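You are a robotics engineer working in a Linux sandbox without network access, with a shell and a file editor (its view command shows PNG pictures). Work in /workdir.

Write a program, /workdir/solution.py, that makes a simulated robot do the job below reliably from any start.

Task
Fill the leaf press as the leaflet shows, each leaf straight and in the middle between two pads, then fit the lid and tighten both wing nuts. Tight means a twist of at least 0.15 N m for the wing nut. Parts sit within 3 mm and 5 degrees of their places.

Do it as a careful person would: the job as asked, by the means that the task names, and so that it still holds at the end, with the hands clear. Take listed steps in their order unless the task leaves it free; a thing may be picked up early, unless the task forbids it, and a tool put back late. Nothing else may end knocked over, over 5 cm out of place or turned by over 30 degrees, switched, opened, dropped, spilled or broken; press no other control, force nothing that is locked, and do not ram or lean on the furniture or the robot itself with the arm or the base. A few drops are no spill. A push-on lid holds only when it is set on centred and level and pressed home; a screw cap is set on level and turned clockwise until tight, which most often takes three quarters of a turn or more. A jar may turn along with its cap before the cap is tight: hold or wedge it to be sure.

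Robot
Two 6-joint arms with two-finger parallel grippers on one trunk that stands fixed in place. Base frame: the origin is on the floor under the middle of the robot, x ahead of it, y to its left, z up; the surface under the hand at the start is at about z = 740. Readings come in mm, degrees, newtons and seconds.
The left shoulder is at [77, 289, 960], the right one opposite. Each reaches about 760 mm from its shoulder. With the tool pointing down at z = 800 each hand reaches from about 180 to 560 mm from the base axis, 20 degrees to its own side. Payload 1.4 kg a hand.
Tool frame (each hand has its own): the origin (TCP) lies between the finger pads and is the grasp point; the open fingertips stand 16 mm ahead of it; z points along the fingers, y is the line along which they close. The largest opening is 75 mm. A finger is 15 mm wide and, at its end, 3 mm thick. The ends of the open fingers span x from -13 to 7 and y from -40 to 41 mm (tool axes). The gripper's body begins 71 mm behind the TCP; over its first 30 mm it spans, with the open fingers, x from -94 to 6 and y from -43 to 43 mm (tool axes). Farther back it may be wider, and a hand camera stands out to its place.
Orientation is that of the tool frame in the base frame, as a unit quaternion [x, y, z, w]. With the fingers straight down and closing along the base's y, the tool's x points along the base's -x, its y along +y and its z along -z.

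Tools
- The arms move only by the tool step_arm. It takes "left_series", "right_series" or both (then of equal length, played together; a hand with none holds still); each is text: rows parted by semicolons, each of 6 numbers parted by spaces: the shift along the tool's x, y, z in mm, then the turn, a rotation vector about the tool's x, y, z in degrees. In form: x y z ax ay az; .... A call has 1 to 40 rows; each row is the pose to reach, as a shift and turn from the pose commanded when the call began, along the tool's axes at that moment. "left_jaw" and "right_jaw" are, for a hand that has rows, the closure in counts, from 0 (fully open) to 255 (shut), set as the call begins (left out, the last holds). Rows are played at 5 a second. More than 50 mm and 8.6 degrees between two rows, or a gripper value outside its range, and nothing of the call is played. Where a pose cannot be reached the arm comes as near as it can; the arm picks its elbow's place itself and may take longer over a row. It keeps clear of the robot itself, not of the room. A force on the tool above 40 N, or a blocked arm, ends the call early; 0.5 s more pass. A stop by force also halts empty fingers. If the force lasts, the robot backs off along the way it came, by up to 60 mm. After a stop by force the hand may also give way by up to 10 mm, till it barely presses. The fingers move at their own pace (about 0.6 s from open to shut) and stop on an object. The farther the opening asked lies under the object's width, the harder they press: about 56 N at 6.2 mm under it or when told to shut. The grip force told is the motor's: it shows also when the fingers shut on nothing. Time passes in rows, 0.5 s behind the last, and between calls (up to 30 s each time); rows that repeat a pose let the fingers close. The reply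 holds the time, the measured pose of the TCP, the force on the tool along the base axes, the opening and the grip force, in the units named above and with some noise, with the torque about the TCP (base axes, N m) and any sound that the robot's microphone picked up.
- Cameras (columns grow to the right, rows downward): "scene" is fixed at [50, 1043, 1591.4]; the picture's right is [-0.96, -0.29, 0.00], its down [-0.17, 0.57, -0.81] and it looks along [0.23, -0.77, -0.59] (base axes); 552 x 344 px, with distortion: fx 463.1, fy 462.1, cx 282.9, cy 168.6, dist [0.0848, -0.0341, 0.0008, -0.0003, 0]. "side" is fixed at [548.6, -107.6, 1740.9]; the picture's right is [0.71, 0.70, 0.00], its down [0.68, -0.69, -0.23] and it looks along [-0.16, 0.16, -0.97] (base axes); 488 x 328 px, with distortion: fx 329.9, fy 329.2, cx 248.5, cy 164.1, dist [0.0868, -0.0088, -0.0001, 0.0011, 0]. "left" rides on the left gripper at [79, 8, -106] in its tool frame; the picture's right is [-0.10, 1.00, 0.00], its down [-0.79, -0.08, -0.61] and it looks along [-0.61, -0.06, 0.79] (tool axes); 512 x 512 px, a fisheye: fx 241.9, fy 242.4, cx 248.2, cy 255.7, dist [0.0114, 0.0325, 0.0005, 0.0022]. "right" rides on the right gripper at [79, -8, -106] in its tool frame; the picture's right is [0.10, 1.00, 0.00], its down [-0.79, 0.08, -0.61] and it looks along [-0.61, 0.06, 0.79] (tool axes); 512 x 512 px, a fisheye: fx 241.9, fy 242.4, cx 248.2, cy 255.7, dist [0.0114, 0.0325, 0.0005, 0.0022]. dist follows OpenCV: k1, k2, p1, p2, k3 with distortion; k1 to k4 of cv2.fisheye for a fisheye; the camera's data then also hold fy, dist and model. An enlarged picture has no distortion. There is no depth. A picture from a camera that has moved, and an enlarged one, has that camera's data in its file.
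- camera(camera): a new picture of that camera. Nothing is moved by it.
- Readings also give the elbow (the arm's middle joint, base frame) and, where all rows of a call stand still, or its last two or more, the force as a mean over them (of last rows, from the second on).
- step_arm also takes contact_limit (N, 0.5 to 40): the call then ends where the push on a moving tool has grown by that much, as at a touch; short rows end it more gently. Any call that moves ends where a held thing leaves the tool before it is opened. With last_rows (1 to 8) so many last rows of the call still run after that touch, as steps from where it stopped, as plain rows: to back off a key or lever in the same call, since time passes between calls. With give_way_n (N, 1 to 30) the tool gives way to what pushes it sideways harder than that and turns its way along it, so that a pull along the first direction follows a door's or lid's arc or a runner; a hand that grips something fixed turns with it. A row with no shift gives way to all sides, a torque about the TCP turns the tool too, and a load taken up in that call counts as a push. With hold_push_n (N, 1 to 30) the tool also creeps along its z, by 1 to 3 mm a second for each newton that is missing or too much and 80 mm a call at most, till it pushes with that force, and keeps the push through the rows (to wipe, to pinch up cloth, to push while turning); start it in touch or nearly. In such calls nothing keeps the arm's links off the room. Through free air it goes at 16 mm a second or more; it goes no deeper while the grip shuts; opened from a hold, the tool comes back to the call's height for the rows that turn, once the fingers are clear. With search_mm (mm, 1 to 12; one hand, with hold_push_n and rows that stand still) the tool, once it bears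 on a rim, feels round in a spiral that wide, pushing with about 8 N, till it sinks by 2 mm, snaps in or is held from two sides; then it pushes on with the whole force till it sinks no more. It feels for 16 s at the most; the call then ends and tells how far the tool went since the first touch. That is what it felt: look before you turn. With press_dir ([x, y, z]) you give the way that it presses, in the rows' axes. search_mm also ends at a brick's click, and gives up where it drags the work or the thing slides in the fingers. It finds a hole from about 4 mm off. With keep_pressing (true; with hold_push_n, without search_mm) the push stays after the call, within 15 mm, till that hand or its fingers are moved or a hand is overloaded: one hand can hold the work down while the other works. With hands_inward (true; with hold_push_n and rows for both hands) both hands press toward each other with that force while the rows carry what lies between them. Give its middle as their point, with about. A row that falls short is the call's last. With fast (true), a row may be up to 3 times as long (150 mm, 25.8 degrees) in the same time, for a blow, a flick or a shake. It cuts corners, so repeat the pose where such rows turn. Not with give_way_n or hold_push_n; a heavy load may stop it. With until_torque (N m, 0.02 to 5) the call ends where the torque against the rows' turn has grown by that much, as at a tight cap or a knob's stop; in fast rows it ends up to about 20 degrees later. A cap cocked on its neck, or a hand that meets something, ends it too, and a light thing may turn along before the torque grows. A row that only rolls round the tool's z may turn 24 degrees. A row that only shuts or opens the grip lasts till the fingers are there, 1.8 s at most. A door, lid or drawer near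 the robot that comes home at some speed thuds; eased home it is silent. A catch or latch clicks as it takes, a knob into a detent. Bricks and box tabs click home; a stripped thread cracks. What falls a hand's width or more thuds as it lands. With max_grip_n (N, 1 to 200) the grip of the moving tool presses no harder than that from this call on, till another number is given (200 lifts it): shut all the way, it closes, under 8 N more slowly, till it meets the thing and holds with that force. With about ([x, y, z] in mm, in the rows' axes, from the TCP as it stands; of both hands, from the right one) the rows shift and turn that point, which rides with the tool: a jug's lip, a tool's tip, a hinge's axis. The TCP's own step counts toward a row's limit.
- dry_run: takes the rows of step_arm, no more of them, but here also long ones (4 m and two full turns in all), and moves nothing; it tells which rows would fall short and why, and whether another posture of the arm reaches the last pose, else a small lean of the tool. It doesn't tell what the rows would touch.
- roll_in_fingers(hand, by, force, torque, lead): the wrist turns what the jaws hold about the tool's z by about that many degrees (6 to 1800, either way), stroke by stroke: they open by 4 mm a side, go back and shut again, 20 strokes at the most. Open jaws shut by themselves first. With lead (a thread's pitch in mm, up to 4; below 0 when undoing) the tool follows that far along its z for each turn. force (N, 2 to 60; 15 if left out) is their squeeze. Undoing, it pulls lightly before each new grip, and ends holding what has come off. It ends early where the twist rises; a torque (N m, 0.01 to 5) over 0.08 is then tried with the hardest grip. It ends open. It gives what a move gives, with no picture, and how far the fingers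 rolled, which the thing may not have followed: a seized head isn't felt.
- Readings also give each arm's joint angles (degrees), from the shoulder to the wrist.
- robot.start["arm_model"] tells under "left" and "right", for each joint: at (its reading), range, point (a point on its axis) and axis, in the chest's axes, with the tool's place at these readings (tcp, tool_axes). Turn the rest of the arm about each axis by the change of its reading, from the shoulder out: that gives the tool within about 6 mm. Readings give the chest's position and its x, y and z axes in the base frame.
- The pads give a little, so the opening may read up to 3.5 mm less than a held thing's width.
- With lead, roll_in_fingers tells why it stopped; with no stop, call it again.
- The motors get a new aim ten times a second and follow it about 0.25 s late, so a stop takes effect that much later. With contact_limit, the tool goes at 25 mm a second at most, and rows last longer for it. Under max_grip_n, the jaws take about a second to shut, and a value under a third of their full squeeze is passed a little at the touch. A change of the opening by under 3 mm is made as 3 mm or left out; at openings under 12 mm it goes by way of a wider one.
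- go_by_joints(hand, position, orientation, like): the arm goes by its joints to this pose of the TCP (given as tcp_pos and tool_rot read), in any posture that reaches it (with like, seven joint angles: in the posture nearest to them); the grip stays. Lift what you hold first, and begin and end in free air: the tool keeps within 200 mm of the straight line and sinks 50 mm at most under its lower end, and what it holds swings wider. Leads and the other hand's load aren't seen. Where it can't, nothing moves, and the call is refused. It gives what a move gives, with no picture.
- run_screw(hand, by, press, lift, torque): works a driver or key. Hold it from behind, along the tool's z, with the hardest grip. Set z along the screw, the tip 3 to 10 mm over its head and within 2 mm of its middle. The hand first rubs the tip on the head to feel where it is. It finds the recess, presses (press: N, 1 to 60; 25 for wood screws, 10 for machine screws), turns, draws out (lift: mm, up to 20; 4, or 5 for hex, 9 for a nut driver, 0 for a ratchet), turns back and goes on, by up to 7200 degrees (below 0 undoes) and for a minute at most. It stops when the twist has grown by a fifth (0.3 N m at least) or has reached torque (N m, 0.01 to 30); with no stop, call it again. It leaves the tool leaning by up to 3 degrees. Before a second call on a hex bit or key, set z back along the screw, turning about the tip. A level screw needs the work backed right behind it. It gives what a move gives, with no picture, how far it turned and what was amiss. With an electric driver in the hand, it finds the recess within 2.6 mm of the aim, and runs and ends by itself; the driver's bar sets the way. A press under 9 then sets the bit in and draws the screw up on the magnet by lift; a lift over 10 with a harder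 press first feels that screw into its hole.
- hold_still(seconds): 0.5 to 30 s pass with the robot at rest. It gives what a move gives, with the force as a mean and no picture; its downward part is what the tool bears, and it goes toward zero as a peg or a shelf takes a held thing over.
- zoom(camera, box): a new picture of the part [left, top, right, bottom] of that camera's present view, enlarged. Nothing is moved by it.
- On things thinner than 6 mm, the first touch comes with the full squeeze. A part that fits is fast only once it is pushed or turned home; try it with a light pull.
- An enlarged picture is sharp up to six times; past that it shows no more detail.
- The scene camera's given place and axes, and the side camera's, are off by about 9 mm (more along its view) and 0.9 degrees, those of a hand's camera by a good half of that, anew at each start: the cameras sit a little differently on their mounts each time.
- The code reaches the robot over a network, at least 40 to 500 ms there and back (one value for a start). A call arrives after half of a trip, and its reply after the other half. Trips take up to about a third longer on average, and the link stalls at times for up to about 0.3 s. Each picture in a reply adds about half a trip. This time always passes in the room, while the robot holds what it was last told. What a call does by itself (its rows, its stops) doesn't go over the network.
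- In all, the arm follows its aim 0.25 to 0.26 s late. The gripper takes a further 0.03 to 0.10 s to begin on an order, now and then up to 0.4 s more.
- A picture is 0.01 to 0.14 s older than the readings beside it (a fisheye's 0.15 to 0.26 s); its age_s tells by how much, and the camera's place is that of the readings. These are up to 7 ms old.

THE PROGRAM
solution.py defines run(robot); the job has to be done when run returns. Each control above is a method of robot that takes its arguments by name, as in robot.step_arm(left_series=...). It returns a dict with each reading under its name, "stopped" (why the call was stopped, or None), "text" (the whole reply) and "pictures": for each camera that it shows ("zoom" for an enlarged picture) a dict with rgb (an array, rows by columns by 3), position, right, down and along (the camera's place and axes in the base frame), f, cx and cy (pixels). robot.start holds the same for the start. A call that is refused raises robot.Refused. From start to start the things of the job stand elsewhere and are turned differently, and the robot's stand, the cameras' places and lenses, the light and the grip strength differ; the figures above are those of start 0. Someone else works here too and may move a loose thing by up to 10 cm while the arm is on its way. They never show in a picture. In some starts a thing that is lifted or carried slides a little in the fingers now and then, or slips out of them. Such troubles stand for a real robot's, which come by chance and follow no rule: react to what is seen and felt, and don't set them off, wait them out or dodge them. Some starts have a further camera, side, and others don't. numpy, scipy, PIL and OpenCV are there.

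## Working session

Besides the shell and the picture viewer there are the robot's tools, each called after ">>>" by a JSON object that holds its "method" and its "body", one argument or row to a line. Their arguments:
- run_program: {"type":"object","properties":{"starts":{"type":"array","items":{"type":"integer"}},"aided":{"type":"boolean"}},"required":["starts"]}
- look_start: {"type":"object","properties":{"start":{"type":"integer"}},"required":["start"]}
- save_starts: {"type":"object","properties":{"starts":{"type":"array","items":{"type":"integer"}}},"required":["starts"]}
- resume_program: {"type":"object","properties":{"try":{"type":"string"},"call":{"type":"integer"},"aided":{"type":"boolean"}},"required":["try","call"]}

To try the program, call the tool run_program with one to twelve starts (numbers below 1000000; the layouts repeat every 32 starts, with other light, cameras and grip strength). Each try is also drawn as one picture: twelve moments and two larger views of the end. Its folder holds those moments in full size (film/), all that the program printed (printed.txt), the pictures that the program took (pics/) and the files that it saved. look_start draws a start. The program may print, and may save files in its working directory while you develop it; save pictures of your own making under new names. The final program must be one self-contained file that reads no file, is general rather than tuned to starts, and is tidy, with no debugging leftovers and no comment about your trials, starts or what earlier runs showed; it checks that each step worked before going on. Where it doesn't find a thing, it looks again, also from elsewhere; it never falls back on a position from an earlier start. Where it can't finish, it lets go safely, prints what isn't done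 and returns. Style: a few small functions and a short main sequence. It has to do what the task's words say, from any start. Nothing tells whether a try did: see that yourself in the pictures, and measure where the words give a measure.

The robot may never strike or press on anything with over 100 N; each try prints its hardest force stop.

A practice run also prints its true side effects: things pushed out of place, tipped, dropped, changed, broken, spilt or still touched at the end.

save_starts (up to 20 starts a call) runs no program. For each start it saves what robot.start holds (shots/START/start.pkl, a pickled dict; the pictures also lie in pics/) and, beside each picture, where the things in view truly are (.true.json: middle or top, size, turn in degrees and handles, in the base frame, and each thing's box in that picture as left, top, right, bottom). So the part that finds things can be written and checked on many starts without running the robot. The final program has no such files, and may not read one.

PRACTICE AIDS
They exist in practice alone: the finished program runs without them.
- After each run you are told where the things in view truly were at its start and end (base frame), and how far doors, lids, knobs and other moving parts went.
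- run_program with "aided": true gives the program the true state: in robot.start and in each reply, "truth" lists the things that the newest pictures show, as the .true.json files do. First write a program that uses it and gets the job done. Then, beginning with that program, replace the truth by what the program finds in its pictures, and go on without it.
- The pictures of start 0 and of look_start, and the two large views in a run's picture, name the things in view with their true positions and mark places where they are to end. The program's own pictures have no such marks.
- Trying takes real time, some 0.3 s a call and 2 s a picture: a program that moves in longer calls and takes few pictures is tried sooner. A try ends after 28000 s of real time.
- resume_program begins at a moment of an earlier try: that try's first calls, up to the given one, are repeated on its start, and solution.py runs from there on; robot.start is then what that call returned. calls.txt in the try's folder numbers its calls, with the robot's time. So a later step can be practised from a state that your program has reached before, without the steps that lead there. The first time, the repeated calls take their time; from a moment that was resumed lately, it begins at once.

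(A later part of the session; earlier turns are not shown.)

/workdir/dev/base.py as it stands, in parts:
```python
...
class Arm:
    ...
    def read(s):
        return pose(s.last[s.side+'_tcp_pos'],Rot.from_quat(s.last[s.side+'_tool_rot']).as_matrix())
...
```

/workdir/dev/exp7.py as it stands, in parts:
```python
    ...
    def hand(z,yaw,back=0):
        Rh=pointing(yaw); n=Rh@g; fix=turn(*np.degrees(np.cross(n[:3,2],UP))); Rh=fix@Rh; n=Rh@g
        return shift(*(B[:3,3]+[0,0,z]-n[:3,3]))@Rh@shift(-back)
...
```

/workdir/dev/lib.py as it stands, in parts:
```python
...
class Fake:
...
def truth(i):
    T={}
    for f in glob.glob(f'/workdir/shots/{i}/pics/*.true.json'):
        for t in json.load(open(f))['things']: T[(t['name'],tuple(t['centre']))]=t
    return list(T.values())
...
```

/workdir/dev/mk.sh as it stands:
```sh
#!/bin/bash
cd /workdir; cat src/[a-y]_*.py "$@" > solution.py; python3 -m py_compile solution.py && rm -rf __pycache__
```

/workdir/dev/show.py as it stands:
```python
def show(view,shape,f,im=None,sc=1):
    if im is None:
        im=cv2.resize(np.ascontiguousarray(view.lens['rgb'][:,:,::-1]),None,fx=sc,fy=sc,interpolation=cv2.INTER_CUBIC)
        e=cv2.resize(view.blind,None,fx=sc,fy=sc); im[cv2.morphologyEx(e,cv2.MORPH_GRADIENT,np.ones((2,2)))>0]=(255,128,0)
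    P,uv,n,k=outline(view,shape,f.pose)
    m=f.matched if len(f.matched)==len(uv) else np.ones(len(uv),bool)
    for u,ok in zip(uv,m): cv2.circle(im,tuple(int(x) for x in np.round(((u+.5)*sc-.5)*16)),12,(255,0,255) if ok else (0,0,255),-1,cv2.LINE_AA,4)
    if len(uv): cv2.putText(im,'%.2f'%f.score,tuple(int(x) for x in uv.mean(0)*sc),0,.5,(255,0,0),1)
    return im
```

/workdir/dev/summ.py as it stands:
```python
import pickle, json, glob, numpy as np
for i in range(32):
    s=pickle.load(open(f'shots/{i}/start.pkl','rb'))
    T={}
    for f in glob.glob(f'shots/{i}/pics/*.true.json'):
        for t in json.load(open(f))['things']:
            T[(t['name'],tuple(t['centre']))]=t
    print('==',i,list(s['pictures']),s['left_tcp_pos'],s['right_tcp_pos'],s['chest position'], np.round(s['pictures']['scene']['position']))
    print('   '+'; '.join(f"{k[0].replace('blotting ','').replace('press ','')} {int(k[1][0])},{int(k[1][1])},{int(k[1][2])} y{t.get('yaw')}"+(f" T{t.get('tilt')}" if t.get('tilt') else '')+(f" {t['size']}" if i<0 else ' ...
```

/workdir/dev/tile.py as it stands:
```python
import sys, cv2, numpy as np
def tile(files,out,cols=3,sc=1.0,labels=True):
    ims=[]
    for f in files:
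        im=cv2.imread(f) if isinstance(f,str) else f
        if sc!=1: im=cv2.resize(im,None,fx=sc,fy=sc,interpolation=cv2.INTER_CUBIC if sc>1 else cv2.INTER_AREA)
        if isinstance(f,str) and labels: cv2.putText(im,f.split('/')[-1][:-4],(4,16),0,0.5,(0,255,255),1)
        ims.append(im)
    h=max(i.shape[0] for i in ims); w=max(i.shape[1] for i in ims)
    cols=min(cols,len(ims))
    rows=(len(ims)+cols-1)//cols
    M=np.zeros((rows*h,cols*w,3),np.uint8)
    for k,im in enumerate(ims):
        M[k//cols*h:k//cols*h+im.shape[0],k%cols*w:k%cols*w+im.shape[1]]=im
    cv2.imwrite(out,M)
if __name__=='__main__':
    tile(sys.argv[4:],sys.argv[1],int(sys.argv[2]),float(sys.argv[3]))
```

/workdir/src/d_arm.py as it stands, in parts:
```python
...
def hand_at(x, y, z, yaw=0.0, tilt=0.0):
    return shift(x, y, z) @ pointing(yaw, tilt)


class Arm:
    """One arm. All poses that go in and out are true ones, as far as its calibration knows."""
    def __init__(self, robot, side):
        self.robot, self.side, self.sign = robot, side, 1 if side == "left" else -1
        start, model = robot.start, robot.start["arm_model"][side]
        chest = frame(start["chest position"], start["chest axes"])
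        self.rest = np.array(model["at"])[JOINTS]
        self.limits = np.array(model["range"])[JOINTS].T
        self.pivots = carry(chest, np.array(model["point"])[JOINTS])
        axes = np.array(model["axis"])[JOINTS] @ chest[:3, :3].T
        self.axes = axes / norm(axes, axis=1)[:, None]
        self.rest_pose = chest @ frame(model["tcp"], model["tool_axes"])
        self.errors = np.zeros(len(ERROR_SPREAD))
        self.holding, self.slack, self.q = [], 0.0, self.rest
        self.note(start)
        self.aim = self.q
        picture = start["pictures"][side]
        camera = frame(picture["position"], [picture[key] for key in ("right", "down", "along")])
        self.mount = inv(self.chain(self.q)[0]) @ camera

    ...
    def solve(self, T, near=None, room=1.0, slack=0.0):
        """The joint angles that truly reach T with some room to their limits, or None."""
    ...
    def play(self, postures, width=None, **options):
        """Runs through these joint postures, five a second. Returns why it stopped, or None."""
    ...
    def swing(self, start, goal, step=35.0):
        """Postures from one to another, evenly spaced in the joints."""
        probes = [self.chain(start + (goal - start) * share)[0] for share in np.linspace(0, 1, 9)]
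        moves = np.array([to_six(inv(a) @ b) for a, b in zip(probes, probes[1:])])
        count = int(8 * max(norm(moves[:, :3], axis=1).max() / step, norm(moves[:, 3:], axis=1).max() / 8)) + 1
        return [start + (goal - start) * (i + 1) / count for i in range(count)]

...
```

View /workdir/view/t.png

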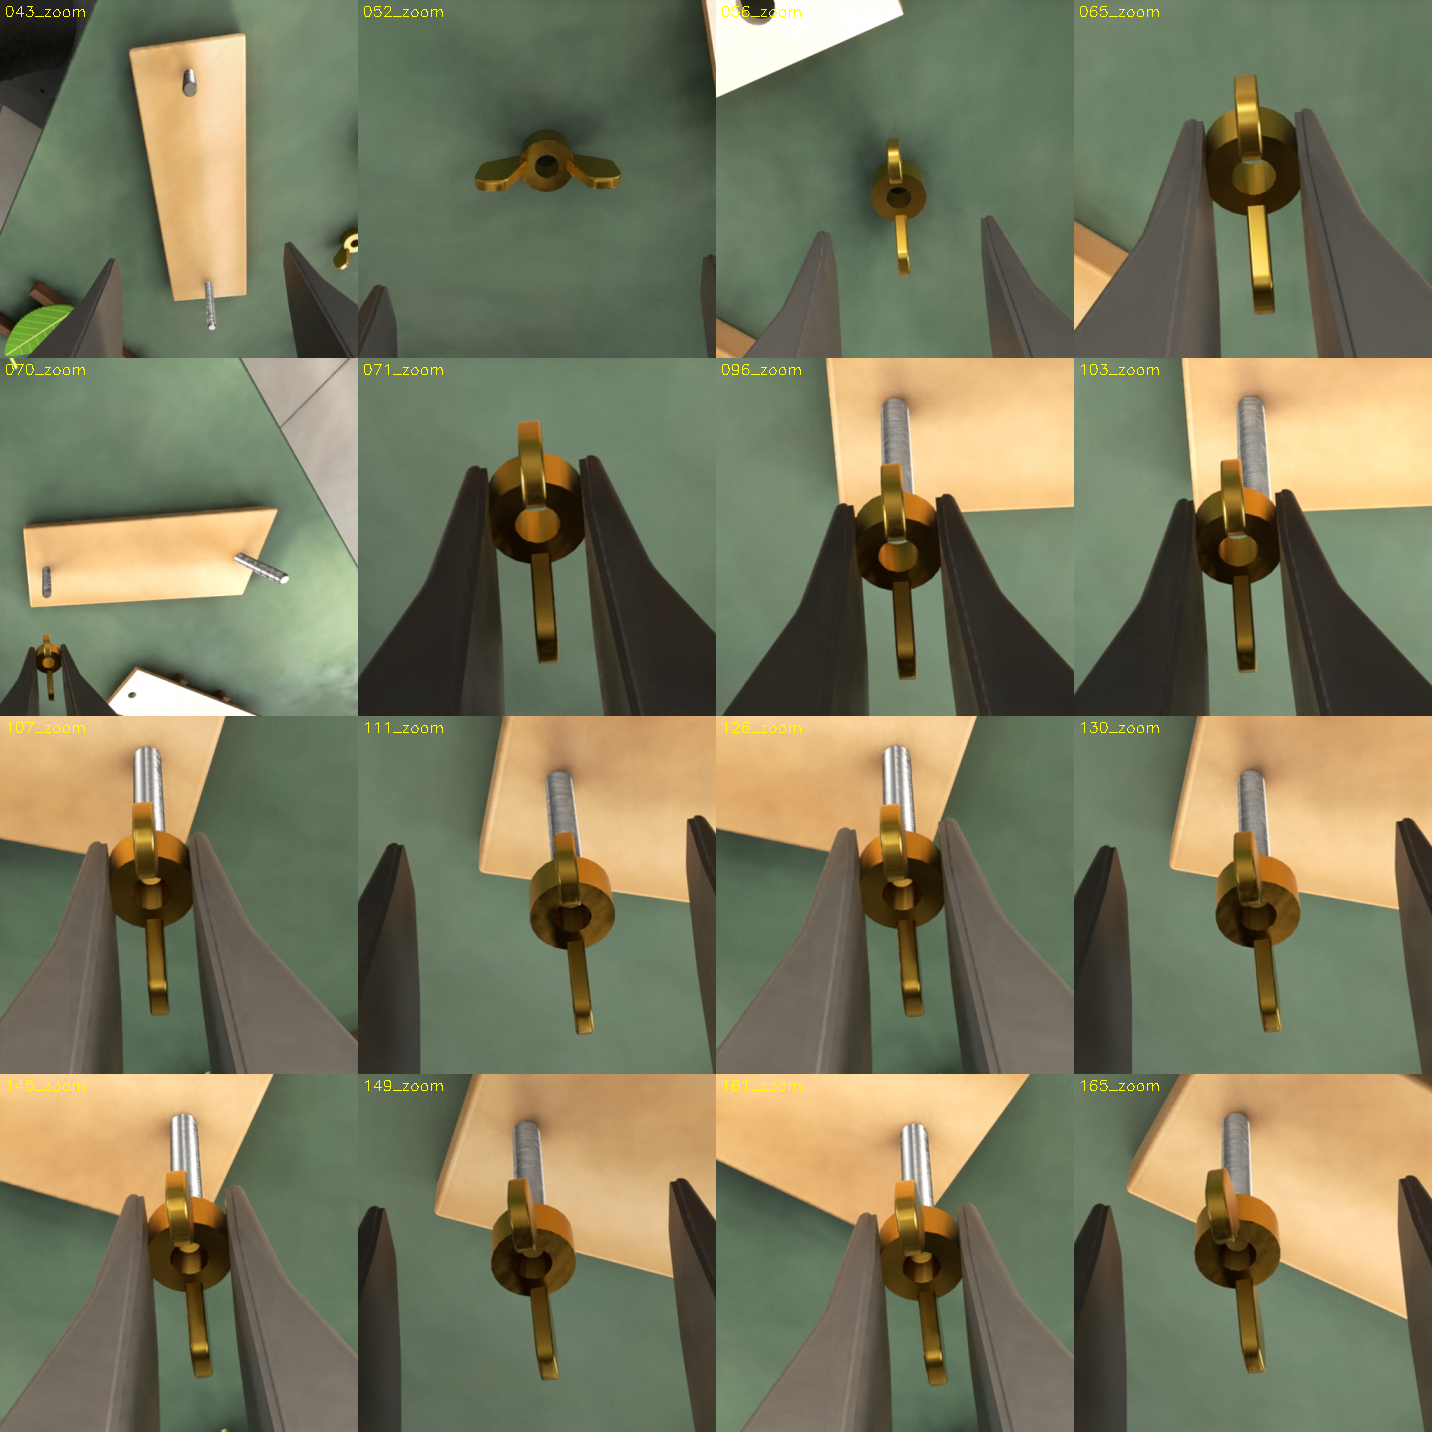

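```bash
cd /workdir
python3 dev/summ.py; cat dev/lib.py; python3 -c "
import json
for t in json.load(open('shots/0/pics/000_scene.true.json')) if isinstance(json.load(open('shots/0/pics/000_scene.true.json')),list) else json.load(open('shots/0/pics/000_scene.true.json')).items(): print(str(t)[:1500])
" | cut -c1-400
```

```text
== 0 ['scene', 'right', 'left', 'side'] [319.8, 98.9, 978.5] [343.0, -194.2, 958.1] [0.0, -0.0, 960.1] [  50. 1043. 1591.]
   pad 379,247,754 y-76.0; pad 461,268,754 y-76.0; pad 544,289,754 y-76.0; pad 626,310,754 y-76.0; green salal leaf 272,-77,753 y-108.0; leaf leaflet 741,-59,873 y-99.0; leaf rest 393,-117,746 y-108.0; pad rest 502,279,746 y-76.0; base 344,53,769 y-7.0; lid 514,-156,758 y-108.0; red oak leaf 353,-104,753 y-108.0; wing nut 418,127,750 y-93.0; wing nut 477,35,746 y-25.0 T116; yellow beech leaf 433,-130,753 y-108.0
== 1 ['scene', 'right', 'left', 'side'] [252.5, 479.0, 957.4] [303.7, -138.6, 958.7] [-0.0, 0.1, 960.1] [ 664.  667. 1551.]
   pad 283,421,754 y-94.0; pad 368,415,754 y-94.0; pad 453,409,754 y-94.0; pad 538,403,754 y-94.0; blue t-shirt 498,-469,742 yNone; green salal leaf 272,-73,753 y-91.0; leaf rest 399,-76,746 y-91.0; oak tray 375,690,751 y-90.0; pad rest 410,412,746 y-94.0; base 381,120,769 y149.0; lid 526,-78,758 y-91.0; red oak leaf 357,-75,753 y-91.0; twin vase 557,700,789 y-90.0; wing nut 452,228,746 y162.0 T116; wing nut 567,253,750 y-86.0; yellow beech leaf 442,-77,753 y-91.0
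== 2 ['scene', 'right', 'left', 'side'] [300.9, 393.1, 956.5] [340.0, -280.0, 958.8] [0.0, -0.1, 959.7] [ 726.  963. 1663.]
   pad 365,236,754 y-85.0; pad 449,244,754 y-85.0; pad 534,252,754 y-85.0; pad 619,260,754 y-85.0; blue t-shirt 498,-619,742 yNone; green salal leaf 298,-196,753 y-103.0; leaf rest 423,-225,746 y-103.0; oak tray 375,540,751 y-90.0; pad rest 492,248,746 y-85.0; base 387,-18,769 y107.0; lid 547,-253,758 y-103.0; red oak leaf 381,-215,753 y-103.0; twin vase 557,550,789 y-90.0; wing nut 556,-32,750 y-70.0; wing nut 566,43,746 y126.0 T116; yellow beech leaf 464,-234,753 y-103.0
== 3 ['scene', 'right', 'left', 'side'] [238.5, 493.4, 982.1] [281.7, -430.8, 957.1] [-0.0, 0.0, 960.1] [ 629.  679. 1550.]
   pad 352,374,754 y-96.0; pad 437,366,754 y-96.0; pad 522,358,754 y-96.0; pad 606,349,754 y-96.0; blue t-shirt 548,-469,742 yNone; green salal leaf 336,33,753 y-102.0; oak tray 425,690,751 y-90.0; pad rest 479,362,746 y-96.0; base 447,158,769 y-157.0; lid 561,-43,758 y123.0 T6; red oak leaf 420,16,753 y-102.0; wing nut 564,158,750 y-58.0; wing nut 610,221,750 y-121.0; yellow beech leaf 503,-1,753 y-102.0 T2
== 4 ['scene', 'right', 'left', 'side'] [295.8, 403.5, 954.5] [331.9, -213.2, 993.2] [-0.2, 0.3, 959.9] [ 629.  744. 1438.]
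   pad 376,194,754 y-86.0; pad 461,199,754 y-86.0; pad 545,205,754 y-86.0; pad 630,210,754 y-86.0; green salal leaf 375,-207,753 y-90.0; leaf rest 503,-207,746 y-90.0; oak tray 425,540,751 y-90.0; pad rest 503,202,746 y-86.0; base 470,-49,769 y-144.0; lid 630,-208,758 y-90.0; red oak leaf 460,-207,753 y-90.0; twin vase 607,550,789 y-90.0; wing nut 504,72,750 y-89.0; wing nut 628,-50,750 y-59.0; yellow beech leaf 545,-208,753 y-90.0
== 5 ['scene', 'right', 'left', 'side'] [356.6, 168.8, 958.6] [251.0, -105.3, 1016.6] [-0.2, 0.0, 959.9] [ -72. 1118. 1534.]
   pad 337,418,754 y-94.0; pad 422,412,754 y-94.0; pad 507,406,754 y-94.0; pad 591,400,754 y-94.0; green salal leaf 368,-82,753 y-78.0; leaf leaflet 779,253,873 y-97.0; leaf rest 493,-56,746 y-78.0; pad rest 464,409,746 y-94.0; base 437,189,769 y-1.0; lid 607,-68,757 y107.0 T8; red oak leaf 451,-65,753 y-78.0; wing nut 506,90,750 y-100.0; wing nut 618,239,746 y159.0 T116; yellow beech leaf 534,-47,753 y-78.0
== 6 ['scene', 'right', 'left', 'side'] [338.0, 206.0, 958.3] [257.6, -87.6, 999.5] [-0.2, 0.1, 959.9] [ 776.  685. 1465.]
   pad 330,339,754 y-87.0; pad 414,344,754 y-87.0; pad 499,349,754 y-87.0; pad 584,354,754 y-87.0; green salal leaf 334,-69,753 y-92.0; leaf rest 461,-73,746 y-92.0; pad rest 457,347,746 y-87.0; base 400,161,769 y-55.0; lid 599,-36,757 y80.0 T7; red oak leaf 419,-72,753 y-92.0; wing nut 536,138,746 y84.0 T116; wing nut 597,88,750 y-82.0; yellow beech leaf 504,-75,753 y-92.0
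== 7 ['scene', 'right', 'left', 'side'] [260.0, 462.2, 999.7] [297.7, -149.4, 1020.2] [-0.1, -0.0, 960.0] [ 568.  820. 1436.]
   pad 356,342,754 y-86.0; pad 440,348,754 y-86.0; pad 525,354,754 y-86.0; pad 610,360,754 y-86.0; green salal leaf 360,-113,753 y-91.0; leaf rest 487,-115,746 y-91.0; oak tray 425,640,751 y-90.0; pad rest 483,351,746 y-86.0; base 363,153,769 y63.0; lid 615,-118,758 y-91.0; red oak leaf 445,-115,753 y-91.0; wing nut 489,179,746 y-72.0 T116; wing nut 596,179,750 y-103.0; yellow beech leaf 530,-116,753 y-91.0
== 8 ['scene', 'right', 'left', 'side'] [277.5, 438.0, 955.6] [335.5, -207.2, 958.3] [0.2, 0.1, 960.2] [ 530.  706. 1519.]
   pad 409,308,754 y-91.0; pad 494,306,754 y-91.0; pad 579,305,754 y-91.0; pad 664,304,754 y-91.0; green salal leaf 382,-198,753 y-79.0; leaf rest 507,-172,746 y-79.0; oak tray 475,590,751 y-90.0; pad rest 536,306,746 y-91.0; base 447,99,769 y-32.0; lid 662,-93,754 y119.0 T18; red oak leaf 465,-181,753 y-79.0; wing nut 578,48,746 y-67.0 T116; wing nut 660,39,750 y-124.0; yellow beech leaf 548,-164,753 y-79.0
== 9 ['scene', 'right', 'left', 'side'] [328.1, 260.5, 956.7] [324.4, -79.1, 958.3] [-0.0, 0.1, 959.8] [  63.  896. 1330.]
   pad 219,402,754 y-86.0; pad 304,407,754 y-86.0; pad 389,413,754 y-86.0; pad 474,418,754 y-86.0; green salal leaf 220,-36,753 y-89.0; leaf leaflet 693,196,873 y-94.0; leaf rest 348,-33,746 y-89.0; pad rest 347,410,746 y-86.0; base 373,223,769 y144.0; lid 468,16,756 y-102.0 T7; red oak leaf 305,-34,753 y-89.0; wing nut 521,236,750 y-108.0; wing nut 523,139,750 y-71.0; yellow beech leaf 390,-32,753 y-89.0
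== 10 ['scene', 'right', 'left', 'side'] [279.5, 434.3, 981.3] [332.3, -212.4, 958.6] [0.0, -0.0, 960.0] [ 731.  589. 1539.]
   pad 298,308,754 y-92.0; pad 383,305,754 y-92.0; pad 468,303,754 y-92.0; pad 553,301,754 y-92.0; blue t-shirt 498,-569,742 yNone; green salal leaf 283,-134,753 y-82.0; leaf rest 409,-117,746 y-82.0; oak tray 375,590,751 y-90.0; pad rest 425,304,746 y-92.0; base 306,40,769 y106.0; lid 555,-132,758 y-77.0 T8; red oak leaf 367,-123,753 y-82.0; twin vase 557,600,789 y-90.0; wing nut 462,102,750 y-86.0; wing nut 563,61,746 y-174.0 T116; yellow beech leaf 452,-112,753 y-82.0
== 11 ['scene', 'right', 'left', 'side'] [259.9, 469.1, 1001.3] [262.6, -77.5, 999.6] [-0.2, 0.1, 960.1] [ 544.  800. 1450.]
   pad 275,368,754 y-94.0; pad 360,361,754 y-94.0; pad 445,355,754 y-94.0; pad 530,349,754 y-94.0; green salal leaf 275,-110,753 y-84.0; leaf rest 401,-97,746 y-84.0; oak tray 375,640,751 y-90.0; pad rest 403,358,746 y-94.0; base 368,188,769 y175.0; lid 528,-84,758 y-84.0; red oak leaf 359,-102,753 y-84.0; twin vase 557,650,789 y-90.0; wing nut 501,78,746 y77.0 T116; wing nut 532,200,746 y-105.0 T116; yellow beech leaf 444,-93,753 y-84.0
== 12 ['scene', 'right', 'left', 'side'] [274.3, 442.2, 956.6] [354.7, -171.5, 958.4] [0.0, 0.0, 960.0] [ 747.  724. 1433.]
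   pad 305,320,754 y-88.0; pad 390,322,754 y-88.0; pad 475,325,754 y-88.0; pad 560,327,754 y-88.0; blue t-shirt 498,-519,742 yNone; green salal leaf 304,-94,753 y-101.0; leaf rest 429,-118,746 y-101.0; oak tray 375,640,751 y-90.0; pad rest 432,324,746 y-88.0; base 378,108,769 y-46.0; lid 542,-118,759 y-26.0 T1; red oak leaf 388,-110,753 y-101.0; twin vase 557,650,789 y-90.0; wing nut 497,94,750 y-111.0; wing nut 526,-22,746 y158.0 T116; yellow beech leaf 471,-126,753 y-101.0 T1
== 13 ['scene', 'right', 'left', 'side'] [233.4, 491.6, 1026.2] [316.7, -105.5, 958.4] [-0.1, -0.2, 960.1] [ 566.  791. 1458.]
   pad 395,377,754 y-85.0; pad 480,384,754 y-85.0; pad 565,390,754 y-85.0; pad 649,397,754 y-85.0; green salal leaf 325,-19,753 y-90.0; leaf rest 452,-18,746 y-90.0; oak tray 425,690,751 y-90.0; pad rest 522,387,746 y-85.0; base 389,152,769 y-31.0; lid 561,20,757 y-3.0 T21; red oak leaf 410,-18,753 y-90.0; wing nut 488,260,750 y-59.0; wing nut 606,249,750 y-94.0; yellow beech leaf 495,-15,764 y-89.0 T21
== 14 ['scene', 'right', 'left', 'side'] [324.1, 77.0, 959.3] [352.5, -176.9, 958.0] [0.1, 0.1, 960.1] [-154.  920. 1622.]
   pad 341,306,754 y-94.0; pad 426,300,754 y-94.0; pad 511,294,754 y-94.0; pad 596,288,754 y-94.0; green salal leaf 330,-85,753 y-117.0; leaf leaflet 764,-42,873 y-89.0; leaf rest 443,-143,746 y-117.0; pad rest 469,297,746 y-94.0; base 414,61,769 y145.0; lid 556,-202,758 y-117.0; red oak leaf 405,-124,753 y-117.0; wing nut 616,102,750 y-71.0; wing nut 625,17,750 y-105.0; yellow beech leaf 480,-163,753 y-117.0
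== 15 ['scene', 'right', 'left', 'side'] [325.3, 219.0, 995.6] [260.3, -85.1, 1014.2] [-0.0, 0.2, 960.0] [  65.  813. 1348.]
   pad 292,334,754 y-89.0; pad 377,336,754 y-89.0; pad 462,338,754 y-89.0; pad 547,339,754 y-89.0; green salal leaf 270,-56,753 y-78.0; leaf leaflet 724,183,873 y-89.0; leaf rest 395,-29,746 y-78.0; pad rest 420,337,746 y-89.0; base 390,187,769 y-4.0; lid 512,-34,758 y-101.0; red oak leaf 353,-38,753 y-78.0; wing nut 497,130,750 y-84.0; wing nut 542,162,750 y-81.0; yellow beech leaf 437,-20,753 y-78.0
== 16 ['scene', 'right', 'left', 'side'] [283.6, 431.5, 1003.8] [286.3, -171.1, 1025.5] [0.1, -0.1, 959.9] [ 646. -622. 1910.]
   pad 358,266,754 y-92.0; pad 443,263,754 y-92.0; pad 528,260,754 y-92.0; pad 613,257,754 y-92.0; green salal leaf 312,-157,753 y-89.0; leaf rest 440,-154,746 y-89.0; oak tray 425,540,751 y-90.0; pad rest 485,261,746 y-92.0; base 486,24,769 y86.0; lid 592,-177,758 y-86.0; red oak leaf 397,-155,753 y-89.0; twin vase 607,550,789 y-90.0; wing nut 563,122,746 y-86.0 T116; wing nut 605,100,750 y-85.0; yellow beech leaf 482,-153,753 y-89.0
== 17 ['scene', 'right', 'left', 'side'] [301.3, 145.5, 980.6] [352.5, -178.1, 958.2] [-0.0, 0.1, 959.9] [ 865. -238. 1593.]
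   pad 412,336,754 y-83.0; pad 496,346,754 y-83.0; pad 581,356,754 y-83.0; pad 665,365,754 y-83.0; green salal leaf 380,-136,753 y-77.0; leaf rest 505,-107,746 y-77.0; pad rest 538,351,746 y-83.0; base 491,176,769 y9.0; lid 621,-45,758 y127.0 T8; red oak leaf 463,-117,753 y-77.0; wing nut 528,99,750 y-82.0; wing nut 647,143,746 y-22.0 T116; yellow beech leaf 546,-97,753 y-77.0
== 18 ['scene', 'right', 'left', 'side'] [314.3, 114.2, 958.5] [302.3, -141.1, 1011.9] [-0.2, 0.1, 960.1] [ -28. 1024. 1591.]
   pad 300,212,754 y-72.0; pad 381,239,754 y-72.0; pad 462,266,754 y-72.0; pad 542,293,754 y-72.0; green salal leaf 277,-92,753 y-97.0; leaf leaflet 713,-19,873 y-88.0; leaf rest 403,-107,746 y-97.0; pad rest 421,252,746 y-72.0; base 402,14,769 y-179.0; lid 530,-123,758 y-97.0; red oak leaf 361,-102,753 y-97.0; wing nut 519,111,750 y-87.0; wing nut 578,116,750 y-95.0; yellow beech leaf 445,-113,753 y-97.0
== 19 ['scene', 'right', 'left', 'side'] [341.9, 199.7, 958.6] [356.5, -169.7, 958.4] [0.2, 0.2, 959.8] [ 841. -102. 1533.]
   pad 228,391,754 y-86.0; pad 313,397,754 y-86.0; pad 397,404,754 y-86.0; pad 482,410,754 y-86.0; blue t-shirt 448,-469,742 yNone; green salal leaf 223,-43,753 y-92.0; leaf leaflet 687,198,873 y-79.0; leaf rest 351,-48,746 y-92.0; pad rest 355,400,746 y-86.0; base 342,132,769 y97.0; lid 463,-88,757 y77.0 T8; red oak leaf 308,-47,753 y-92.0; wing nut 450,87,750 y-94.0; wing nut 478,209,750 y-83.0; yellow beech leaf 393,-50,753 y-92.0
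== 20 ['scene', 'right', 'left', 'side'] [305.2, 132.4, 999.3] [313.9, -111.6, 958.4] [-0.1, -0.0, 960.1] [ 113.  781. 1455.]
   pad 273,357,754 y-83.0; pad 358,367,754 y-83.0; pad 442,376,754 y-83.0; pad 527,386,754 y-83.0; green salal leaf 286,-56,753 y-93.0; leaf rest 413,-64,746 y-93.0; pad rest 400,371,746 y-83.0; base 344,140,769 y-168.0; lid 541,-72,758 y-93.0; red oak leaf 371,-61,753 y-93.0; wing nut 545,156,746 y-4.0 T116; wing nut 553,245,746 y-114.0 T116; yellow beech leaf 456,-66,753 y-93.0
== 21 ['scene', 'right', 'left', 'side'] [312.0, 121.1, 958.2] [308.9, -124.0, 978.7] [0.0, 0.1, 960.0] [ 726.  488. 1571.]
   pad 222,331,754 y-82.0; pad 307,343,754 y-82.0; pad 391,355,754 y-82.0; pad 475,367,754 y-82.0; green salal leaf 228,-131,753 y-83.0; leaf leaflet 684,172,873 y-88.0; leaf rest 355,-115,746 y-83.0; pad rest 349,349,746 y-82.0; base 310,99,769 y20.0; lid 481,-99,758 y-83.0; red oak leaf 313,-120,753 y-83.0; wing nut 477,129,746 y101.0 T116; wing nut 485,223,746 y21.0 T116; yellow beech leaf 397,-110,753 y-83.0
== 22 ['scene', 'right', 'left', 'side'] [310.8, 120.5, 958.4] [302.9, -141.0, 959.0] [0.0, -0.0, 960.1] [  86. 1068. 1623.]
   pad 343,341,754 y-86.0; pad 428,346,754 y-86.0; pad 513,351,754 y-86.0; pad 598,357,754 y-86.0; green salal leaf 330,-89,753 y-94.0; leaf rest 457,-97,746 y-94.0; pad rest 471,349,746 y-86.0; base 475,155,769 y22.0; lid 584,-105,758 y-94.0; red oak leaf 415,-95,753 y-94.0; wing nut 494,14,750 y-66.0; wing nut 649,105,750 y-97.0; yellow beech leaf 500,-100,753 y-94.0
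== 23 ['scene', 'right', 'left', 'side'] [317.8, 99.2, 981.5] [287.7, -168.4, 1016.0] [-0.1, 0.0, 960.1] [ 295.  786. 1399.]
   pad 309,303,754 y-90.0; pad 394,304,754 y-90.0; pad 479,304,754 y-90.0; pad 564,304,754 y-90.0; green salal leaf 294,-97,753 y-96.0; leaf leaflet 740,45,873 y-97.0; leaf rest 421,-111,746 y-96.0; pad rest 437,304,746 y-90.0; base 389,118,769 y5.0; lid 548,-125,758 y-96.0; red oak leaf 379,-107,753 y-96.0; wing nut 501,183,750 y-69.0; wing nut 535,111,750 y-100.0; yellow beech leaf 463,-116,753 y-96.0
== 24 ['scene', 'right', 'left', 'side'] [243.7, 490.4, 997.3] [266.1, -63.2, 958.5] [0.1, 0.1, 960.0] [  97. -927. 2023.]
   pad 357,470,754 y-90.0; pad 442,470,754 y-90.0; pad 527,470,754 y-90.0; pad 612,471,754 y-90.0; green salal leaf 328,-38,753 y-82.0; leaf rest 454,-20,746 y-82.0; oak tray 425,740,751 y-90.0; pad rest 484,470,746 y-90.0; base 452,165,769 y-163.0; lid 581,-2,758 y-82.0; red oak leaf 412,-26,753 y-82.0; wing nut 495,281,746 y-60.0 T116; wing nut 591,142,750 y-53.0; yellow beech leaf 497,-14,753 y-82.0
== 25 ['scene', 'right', 'left', 'side'] [284.9, 428.7, 989.8] [351.6, -179.5, 958.4] [-0.1, 0.0, 960.0] [  -27. -1189.  1806.]
   pad 413,300,754 y-87.0; pad 498,304,754 y-87.0; pad 583,307,754 y-87.0; pad 668,311,754 y-87.0; green salal leaf 381,-212,753 y-71.0; leaf rest 501,-170,746 y-71.0; oak tray 475,590,751 y-90.0; pad rest 540,306,746 y-87.0; base 393,52,769 y-67.0; lid 621,-128,758 y-71.0; red oak leaf 461,-184,753 y-71.0; wing nut 552,52,746 y-33.0 T116; wing nut 671,206,746 y177.0 T116; yellow beech leaf 541,-156,753 y-71.0
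== 26 ['scene', 'right', 'left', 'side'] [295.7, 158.6, 1016.6] [303.3, -139.8, 980.7] [-0.1, 0.1, 959.9] [ 197.  753. 1495.]
   pad 320,340,754 y-89.0; pad 405,341,754 y-89.0; pad 490,343,754 y-89.0; pad 575,344,754 y-89.0; green salal leaf 380,-92,753 y-101.0; leaf rest 506,-116,746 y-101.0; pad rest 448,342,746 y-89.0; base 395,164,769 y-141.0; lid 635,-169,758 y-114.0; red oak leaf 464,-108,753 y-101.0; wing nut 524,154,746 y-131.0 T116; wing nut 612,93,746 y179.0 T116; yellow beech leaf 547,-124,753 y-101.0
== 27 ['scene', 'right', 'left', 'side'] [299.5, 148.1, 1019.7] [264.7, -63.3, 958.1] [-0.2, 0.0, 960.1] [  81.  751. 1511.]
   pad 328,393,754 y-87.0; pad 413,398,754 y-87.0; pad 498,403,754 y-87.0; pad 583,409,754 y-87.0; green salal leaf 266,-47,753 y-95.0; leaf rest 393,-58,746 y-95.0; pad rest 455,401,746 y-87.0; base 352,237,769 y157.0; lid 505,-43,759 y164.0 T1; red oak leaf 351,-54,753 y-95.0; wing nut 454,113,746 y-112.0 T116; wing nut 516,192,746 y136.0 T116; yellow beech leaf 436,-62,753 y-95.0 T1
== 28 ['scene', 'right', 'left', 'side'] [302.2, 140.1, 1009.4] [265.8, -459.3, 962.4] [0.1, -0.0, 960.0] [ -86. 1026. 1629.]
   pad 318,398,754 y-88.0; pad 403,401,754 y-88.0; pad 488,404,754 y-88.0; pad 573,406,754 y-88.0; blue t-shirt 548,-469,742 yNone; green salal leaf 334,-69,753 y-90.0; leaf rest 462,-68,746 y-90.0; pad rest 445,402,746 y-88.0; base 357,120,769 y61.0; lid 589,-67,758 y-90.0; red oak leaf 419,-69,753 y-90.0; wing nut 486,237,746 y-174.0 T116; wing nut 603,83,746 y-169.0 T116; yellow beech leaf 504,-68,753 y-90.0
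== 29 ['scene', 'right', 'left', 'side'] [283.7, 432.4, 957.6] [294.6, -155.9, 1022.2] [-0.1, -0.0, 960.1] [ 371.  750. 1495.]
   pad 384,314,754 y-93.0; pad 469,310,754 y-93.0; pad 554,306,754 y-93.0; pad 639,302,754 y-93.0; green salal leaf 376,-196,753 y-82.0; leaf rest 502,-177,746 y-82.0; oak tray 475,590,751 y-90.0; pad rest 512,308,746 y-93.0; base 404,21,769 y-107.0; lid 675,-109,752 y-47.0 T13; red oak leaf 460,-183,753 y-82.0; twin vase 657,600,789 y-90.0; wing nut 588,110,750 y-104.0; wing nut 695,176,746 y-15.0 T116; yellow beech leaf 544,-171,753 y-82.0
== 30 ['scene', 'right', 'left', 'side'] [289.1, 419.8, 956.1] [285.0, -174.4, 991.2] [-0.0, 0.1, 960.1] [ 399. -674. 1371.]
   pad 337,254,754 y-90.0; pad 422,253,754 y-90.0; pad 507,253,754 y-90.0; pad 592,252,754 y-90.0; green salal leaf 322,-194,753 y-79.0; leaf rest 447,-170,746 y-79.0; oak tray 425,540,751 y-90.0; pad rest 465,253,746 y-90.0; base 388,34,769 y-109.0; lid 572,-146,758 y-79.0; red oak leaf 406,-178,753 y-79.0; twin vase 607,550,789 y-90.0; wing nut 538,-8,746 y44.0 T116; wing nut 603,103,746 y156.0 T116; yellow beech leaf 489,-162,753 y-79.0
== 31 ['scene', 'right', 'left', 'side'] [289.7, 165.2, 979.3] [266.5, -61.5, 958.7] [-0.0, 0.1, 959.8] [ 127.  824. 1396.]
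   pad 280,348,754 y-85.0; pad 365,355,754 y-85.0; pad 449,363,754 y-85.0; pad 534,370,754 y-85.0; green salal leaf 303,-64,753 y-80.0; leaf rest 428,-42,746 y-80.0; pad rest 407,359,746 y-85.0; base 381,172,769 y131.0; lid 577,-13,758 y-93.0; red oak leaf 386,-49,753 y-80.0; wing nut 505,118,750 y-78.0; wing nut 588,141,750 y-103.0; yellow beech leaf 470,-35,753 y-80.0
import glob,pickle,sys,os,json
for f in sorted(glob.glob('/workdir/src/[a-y]_*.py')): exec(compile(open(f).read(),f,'exec'))
sys.path.insert(0,'/workdir/dev')
from tile import tile
class Fake:
    def __init__(s,i): s.start=pickle.load(open(f'/workdir/shots/{i}/start.pkl','rb'))
def truth(i):
    T={}
    for f in glob.glob(f'/workdir/shots/{i}/pics/*.true.json'):
        for t in json.load(open(f))['things']: T[(t['name'],tuple(t['centre']))]=t
    return list(T.values())
exec(open('/workdir/dev/show.py').read())
('time_s', 0.0)
('things', [{'name': 'press base', 'centre': [344.0, 53.0, 769.0], 'size': [160.0, 56.0, 58.0], 'yaw': -7.0, 'tilt': 0, 'foot_top_z': [740.0, 798.0], 'box': [248, 169, 307, 204]}, {'name': 'blotting pad', 'centre': [379.0, 247.0, 754.0], 'size': [160.0, 56.0, 5.0], 'yaw': -76.0, 'tilt': 0, 'foot_top_z': [752.0, 757.0], 'box': [227, 209, 256, 256]}, {'name': 'red oak leaf', 'centre': [353.0, -104.0
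```

View /workdir/start0/pics/000_side.png

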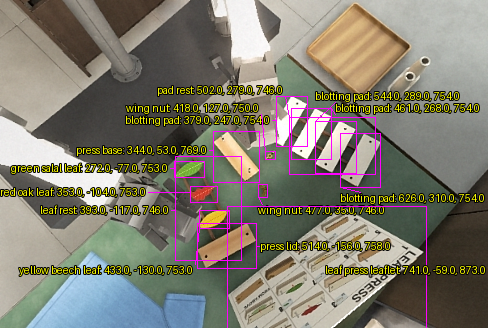

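```bash
cd /workdir && cat > dev/crop.py <<'E'
exec(open('/workdir/dev/lib.py').read())
import json
ims=[]
for i in map(int,sys.argv[2:]):
    s=Fake(i).start
    for cam in ('right','side','scene'):
        t=[x for x in json.load(open(f'shots/{i}/pics/000_{cam}.true.json'))['things'] if x['name']==sys.argv[1]]
        im=np.zeros((300,300,3),np.uint8)
        if t:
            l,tp,r,b=t[0]['box']; cx,cy=(l+r)//2,(tp+b)//2; h=int(max(r-l,b-tp)*0.9)+6
            im=cv2.resize(cv2.getRectSubPix(s['pictures'][cam]['rgb'],(2*h,2*h),(cx,cy)),(300,300),interpolation=cv2.INTER_CUBIC)
        im=np.ascontiguousarray(im); cv2.putText(im,f'{i} {cam}',(4,16),0,.5,(255,255,0),1); ims.append(im)
while len(ims)%6: ims.append(ims[0]*0)
cv2.imwrite('view/t.png',np.vstack([np.hstack(ims[k:k+6]) for k in range(0,len(ims),6)])[...,::-1])
E
python3 dev/crop.py 'press lid' 8 29 13 3 12 27 17 5; python3 - <<'E'
exec(open('/workdir/dev/lib.py').read())
for i in (8,29,13,3,12,27,17,5,0):
    for t in truth(i):
        if t['name'] in('press lid','leaf rest','yellow beech leaf') or (i==0 and t['name'] in('pad rest','leaf press leaflet')): print(i,{k:v for k,v in t.items() if k!='box'})
E
```

```text
8 {'name': 'yellow beech leaf', 'centre': [548.0, -164.0, 753.0], 'size': [100.0, 40.0, 2.0], 'yaw': -79.0, 'tilt': 0, 'foot_top_z': [752.0, 754.0]}
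8 {'name': 'press lid', 'centre': [662.0, -93.0, 754.0], 'size': [160.0, 56.0, 12.0], 'yaw': 119.0, 'tilt': 18, 'foot_top_z': [740.0, 768.0]}
8 {'name': 'leaf rest', 'centre': [507.0, -172.0, 746.0], 'size': [62.0, 320.0, 12.0], 'yaw': -79.0, 'tilt': 0, 'foot_top_z': [740.0, 752.0]}
29 {'name': 'yellow beech leaf', 'centre': [544.0, -171.0, 753.0], 'size': [100.0, 40.0, 2.0], 'yaw': -82.0, 'tilt': 0, 'foot_top_z': [752.0, 754.0]}
29 {'name': 'press lid', 'centre': [675.0, -109.0, 752.0], 'size': [160.0, 56.0, 12.0], 'yaw': -47.0, 'tilt': 13, 'foot_top_z': [740.0, 765.0]}
29 {'name': 'leaf rest', 'centre': [502.0, -177.0, 746.0], 'size': [62.0, 320.0, 12.0], 'yaw': -82.0, 'tilt': 0, 'foot_top_z': [740.0, 752.0]}
13 {'name': 'yellow beech leaf', 'centre': [495.0, -15.0, 764.0], 'size': [100.0, 40.0, 2.0], 'yaw': -89.0, 'tilt': 21, 'foot_top_z': [745.0, 782.0]}
13 {'name': 'press lid', 'centre': [561.0, 20.0, 757.0], 'size': [160.0, 56.0, 12.0], 'yaw': -3.0, 'tilt': 21, 'foot_top_z': [740.0, 773.0]}
13 {'name': 'leaf rest', 'centre': [452.0, -18.0, 746.0], 'size': [62.0, 320.0, 12.0], 'yaw': -90.0, 'tilt': 0, 'foot_top_z': [740.0, 752.0]}
3 {'name': 'yellow beech leaf', 'centre': [503.0, -1.0, 753.0], 'size': [100.0, 40.0, 2.0], 'yaw': -102.0, 'tilt': 2, 'foot_top_z': [752.0, 755.0]}
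3 {'name': 'press lid', 'centre': [561.0, -43.0, 758.0], 'size': [160.0, 56.0, 12.0], 'yaw': 123.0, 'tilt': 6, 'foot_top_z': [744.0, 773.0]}
12 {'name': 'yellow beech leaf', 'centre': [471.0, -126.0, 753.0], 'size': [100.0, 40.0, 2.0], 'yaw': -101.0, 'tilt': 1, 'foot_top_z': [752.0, 754.0]}
12 {'name': 'press lid', 'centre': [542.0, -118.0, 759.0], 'size': [160.0, 56.0, 12.0], 'yaw': -26.0, 'tilt': 1, 'foot_top_z': [752.0, 766.0]}
12 {'name': 'leaf rest', 'centre': [429.0, -118.0, 746.0], 'size': [62.0, 320.0, 12.0], 'yaw': -101.0, 'tilt': 0, 'foot_top_z': [740.0, 752.0]}
27 {'name': 'yellow beech leaf', 'centre': [436.0, -62.0, 753.0], 'size': [100.0, 40.0, 2.0], 'yaw': -95.0, 'tilt': 1, 'foot_top_z': [752.0, 754.0]}
27 {'name': 'press lid', 'centre': [505.0, -43.0, 759.0], 'size': [160.0, 56.0, 12.0], 'yaw': 164.0, 'tilt': 1, 'foot_top_z': [752.0, 766.0]}
27 {'name': 'leaf rest', 'centre': [393.0, -58.0, 746.0], 'size': [62.0, 320.0, 12.0], 'yaw': -95.0, 'tilt': 0, 'foot_top_z': [740.0, 752.0]}
17 {'name': 'yellow beech leaf', 'centre': [546.0, -97.0, 753.0], 'size': [100.0, 40.0, 2.0], 'yaw': -77.0, 'tilt': 0, 'foot_top_z': [752.0, 754.0]}
17 {'name': 'press lid', 'centre': [621.0, -45.0, 758.0], 'size': [160.0, 56.0, 12.0], 'yaw': 127.0, 'tilt': 8, 'foot_top_z': [740.0, 775.0]}
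17 {'name': 'leaf rest', 'centre': [505.0, -107.0, 746.0], 'size': [62.0, 320.0, 12.0], 'yaw': -77.0, 'tilt': 0, 'foot_top_z': [740.0, 752.0]}
5 {'name': 'yellow beech leaf', 'centre': [534.0, -47.0, 753.0], 'size': [100.0, 40.0, 2.0], 'yaw': -78.0, 'tilt': 0, 'foot_top_z': [752.0, 754.0]}
5 {'name': 'press lid', 'centre': [607.0, -68.0, 757.0], 'size': [160.0, 56.0, 12.0], 'yaw': 107.0, 'tilt': 8, 'foot_top_z': [740.0, 775.0]}
5 {'name': 'leaf rest', 'centre': [493.0, -56.0, 746.0], 'size': [62.0, 320.0, 12.0], 'yaw': -78.0, 'tilt': 0, 'foot_top_z': [740.0, 752.0]}
0 {'name': 'yellow beech leaf', 'centre': [433.0, -130.0, 753.0], 'size': [100.0, 40.0, 2.0], 'yaw': -108.0, 'tilt': 0, 'foot_top_z': [752.0, 753.0]}
0 {'name': 'press lid', 'centre': [514.0, -156.0, 758.0], 'size': [160.0, 56.0, 12.0], 'yaw': -108.0, 'tilt': 0, 'foot_top_z': [752.0, 764.0]}
0 {'name': 'leaf rest', 'centre': [393.0, -117.0, 746.0], 'size': [62.0, 320.0, 12.0], 'yaw': -108.0, 'tilt': 0, 'foot_top_z': [740.0, 752.0]}
0 {'name': 'pad rest', 'centre': [502.0, 279.0, 746.0], 'size': [62.0, 320.0, 12.0], 'yaw': -76.0, 'tilt': 0, 'foot_top_z': [740.0, 752.0]}
0 {'name': 'leaf press leaflet', 'centre': [741.0, -59.0, 873.0], 'size': [420.0, 193.0, 265.0], 'yaw': -99.0, 'tilt': 0, 'foot_top_z': [740.0, 1005.0]}
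```

View /workdir/view/t.png

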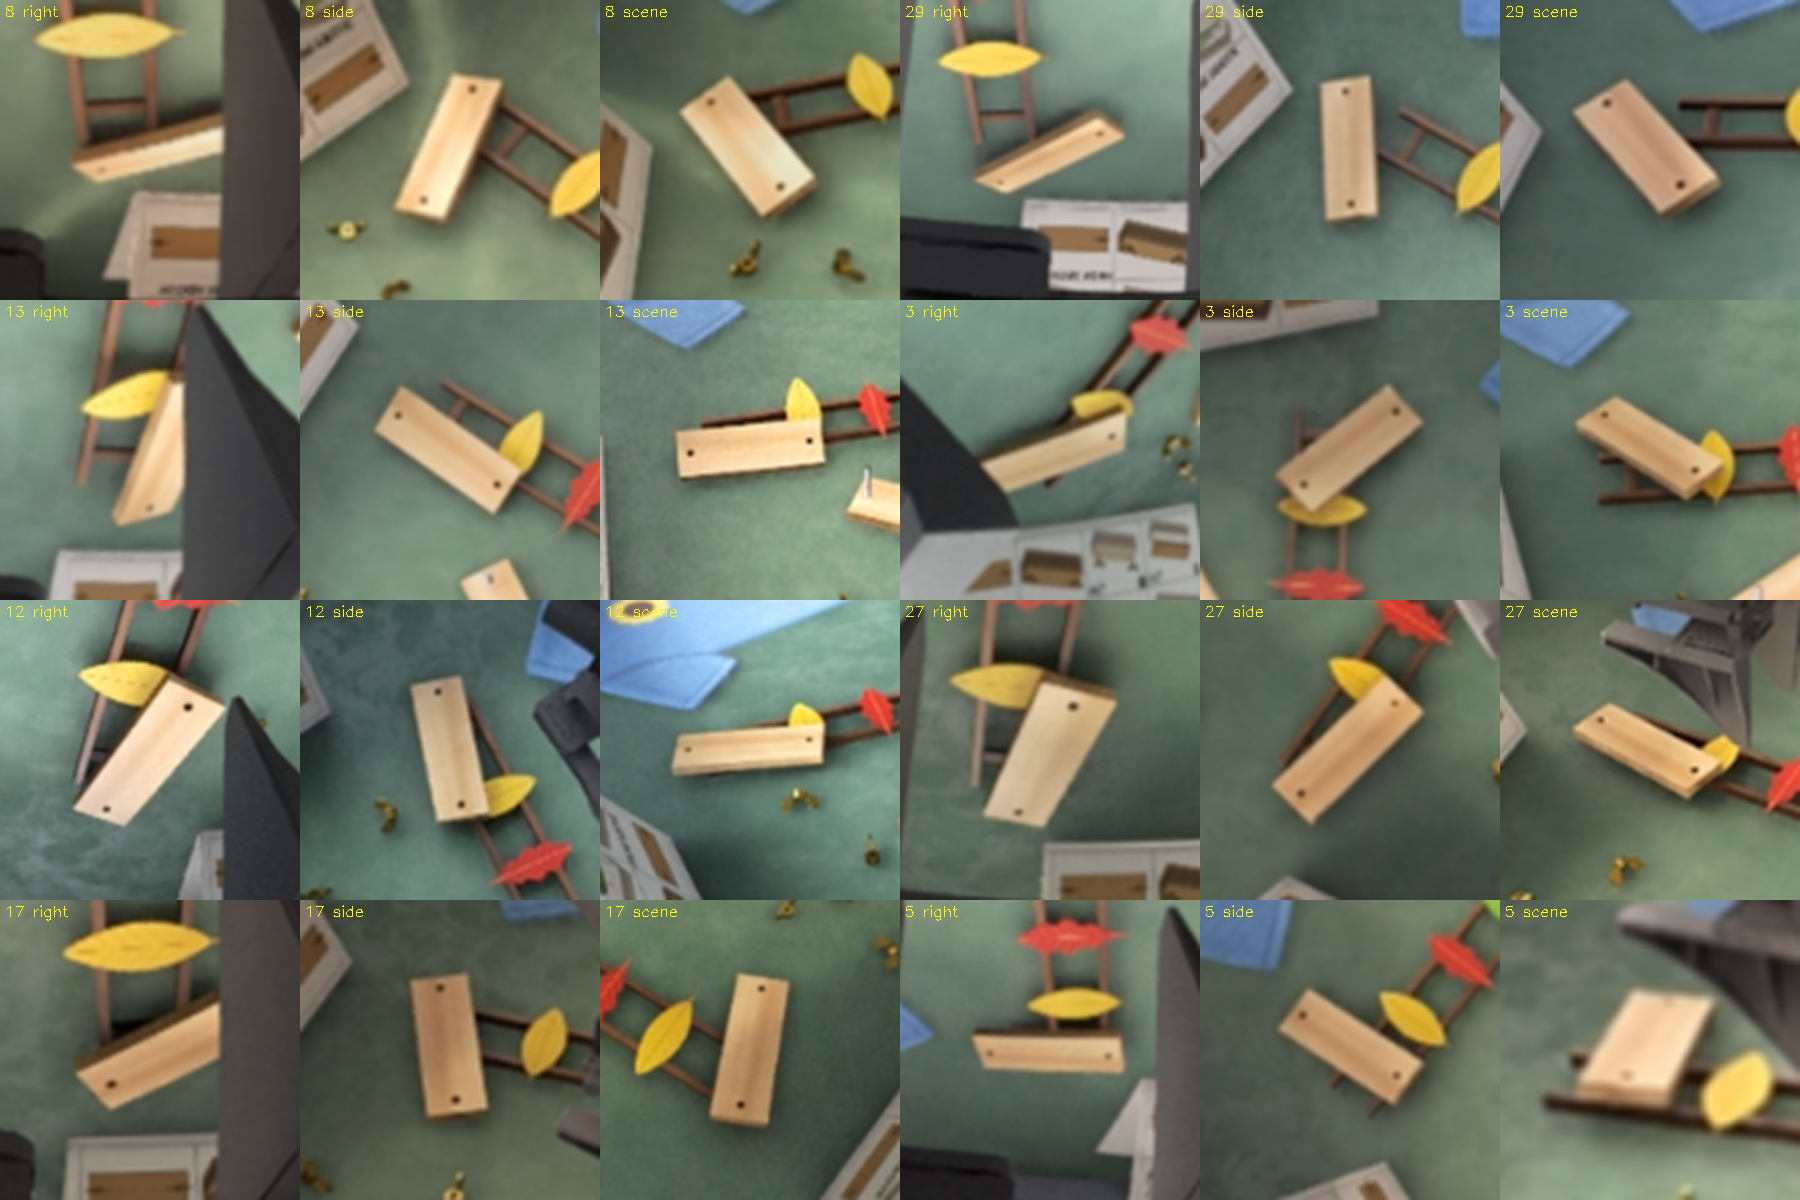

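```bash
cd /workdir && cat > dev/exp8.py <<'E'
import pickle
def run(robot):
    rng=np.random.default_rng(1); log=[]
    for side in('left','right'):
        A=Arm(robot,side); other=Arm(robot,'left' if side=='right' else 'right')
        def go(ps,tag):
            A.play(ps); log.append((side,tag,A.aim.copy(),A.q.copy(),A.force,A.moment,len(ps)))
        for H in (hand_at(340,A.sign*150,830,-A.sign*20),hand_at(560,A.sign*250,830,0,35)):
            go(A.swing(A.aim,A.solve(H)),'swing'); home=A.aim
            for k in range(36):
                amp=[1.5,.6,.3][k%3]; goal=home+rng.normal(0,amp,6) if k%3==0 else A.aim+rng.normal(0,amp,6)
                go([goal]*(2 if k%2 else 1),'step')
                if k%9==0: go([goal]*3,'still')
        go(A.swing(A.aim,A.solve(hand_at(300,A.sign*400,930))),'swing')
    pickle.dump(log,open('log.pkl','wb'))
E
dev/mk.sh dev/exp8.py
```

```text
(no output)
```

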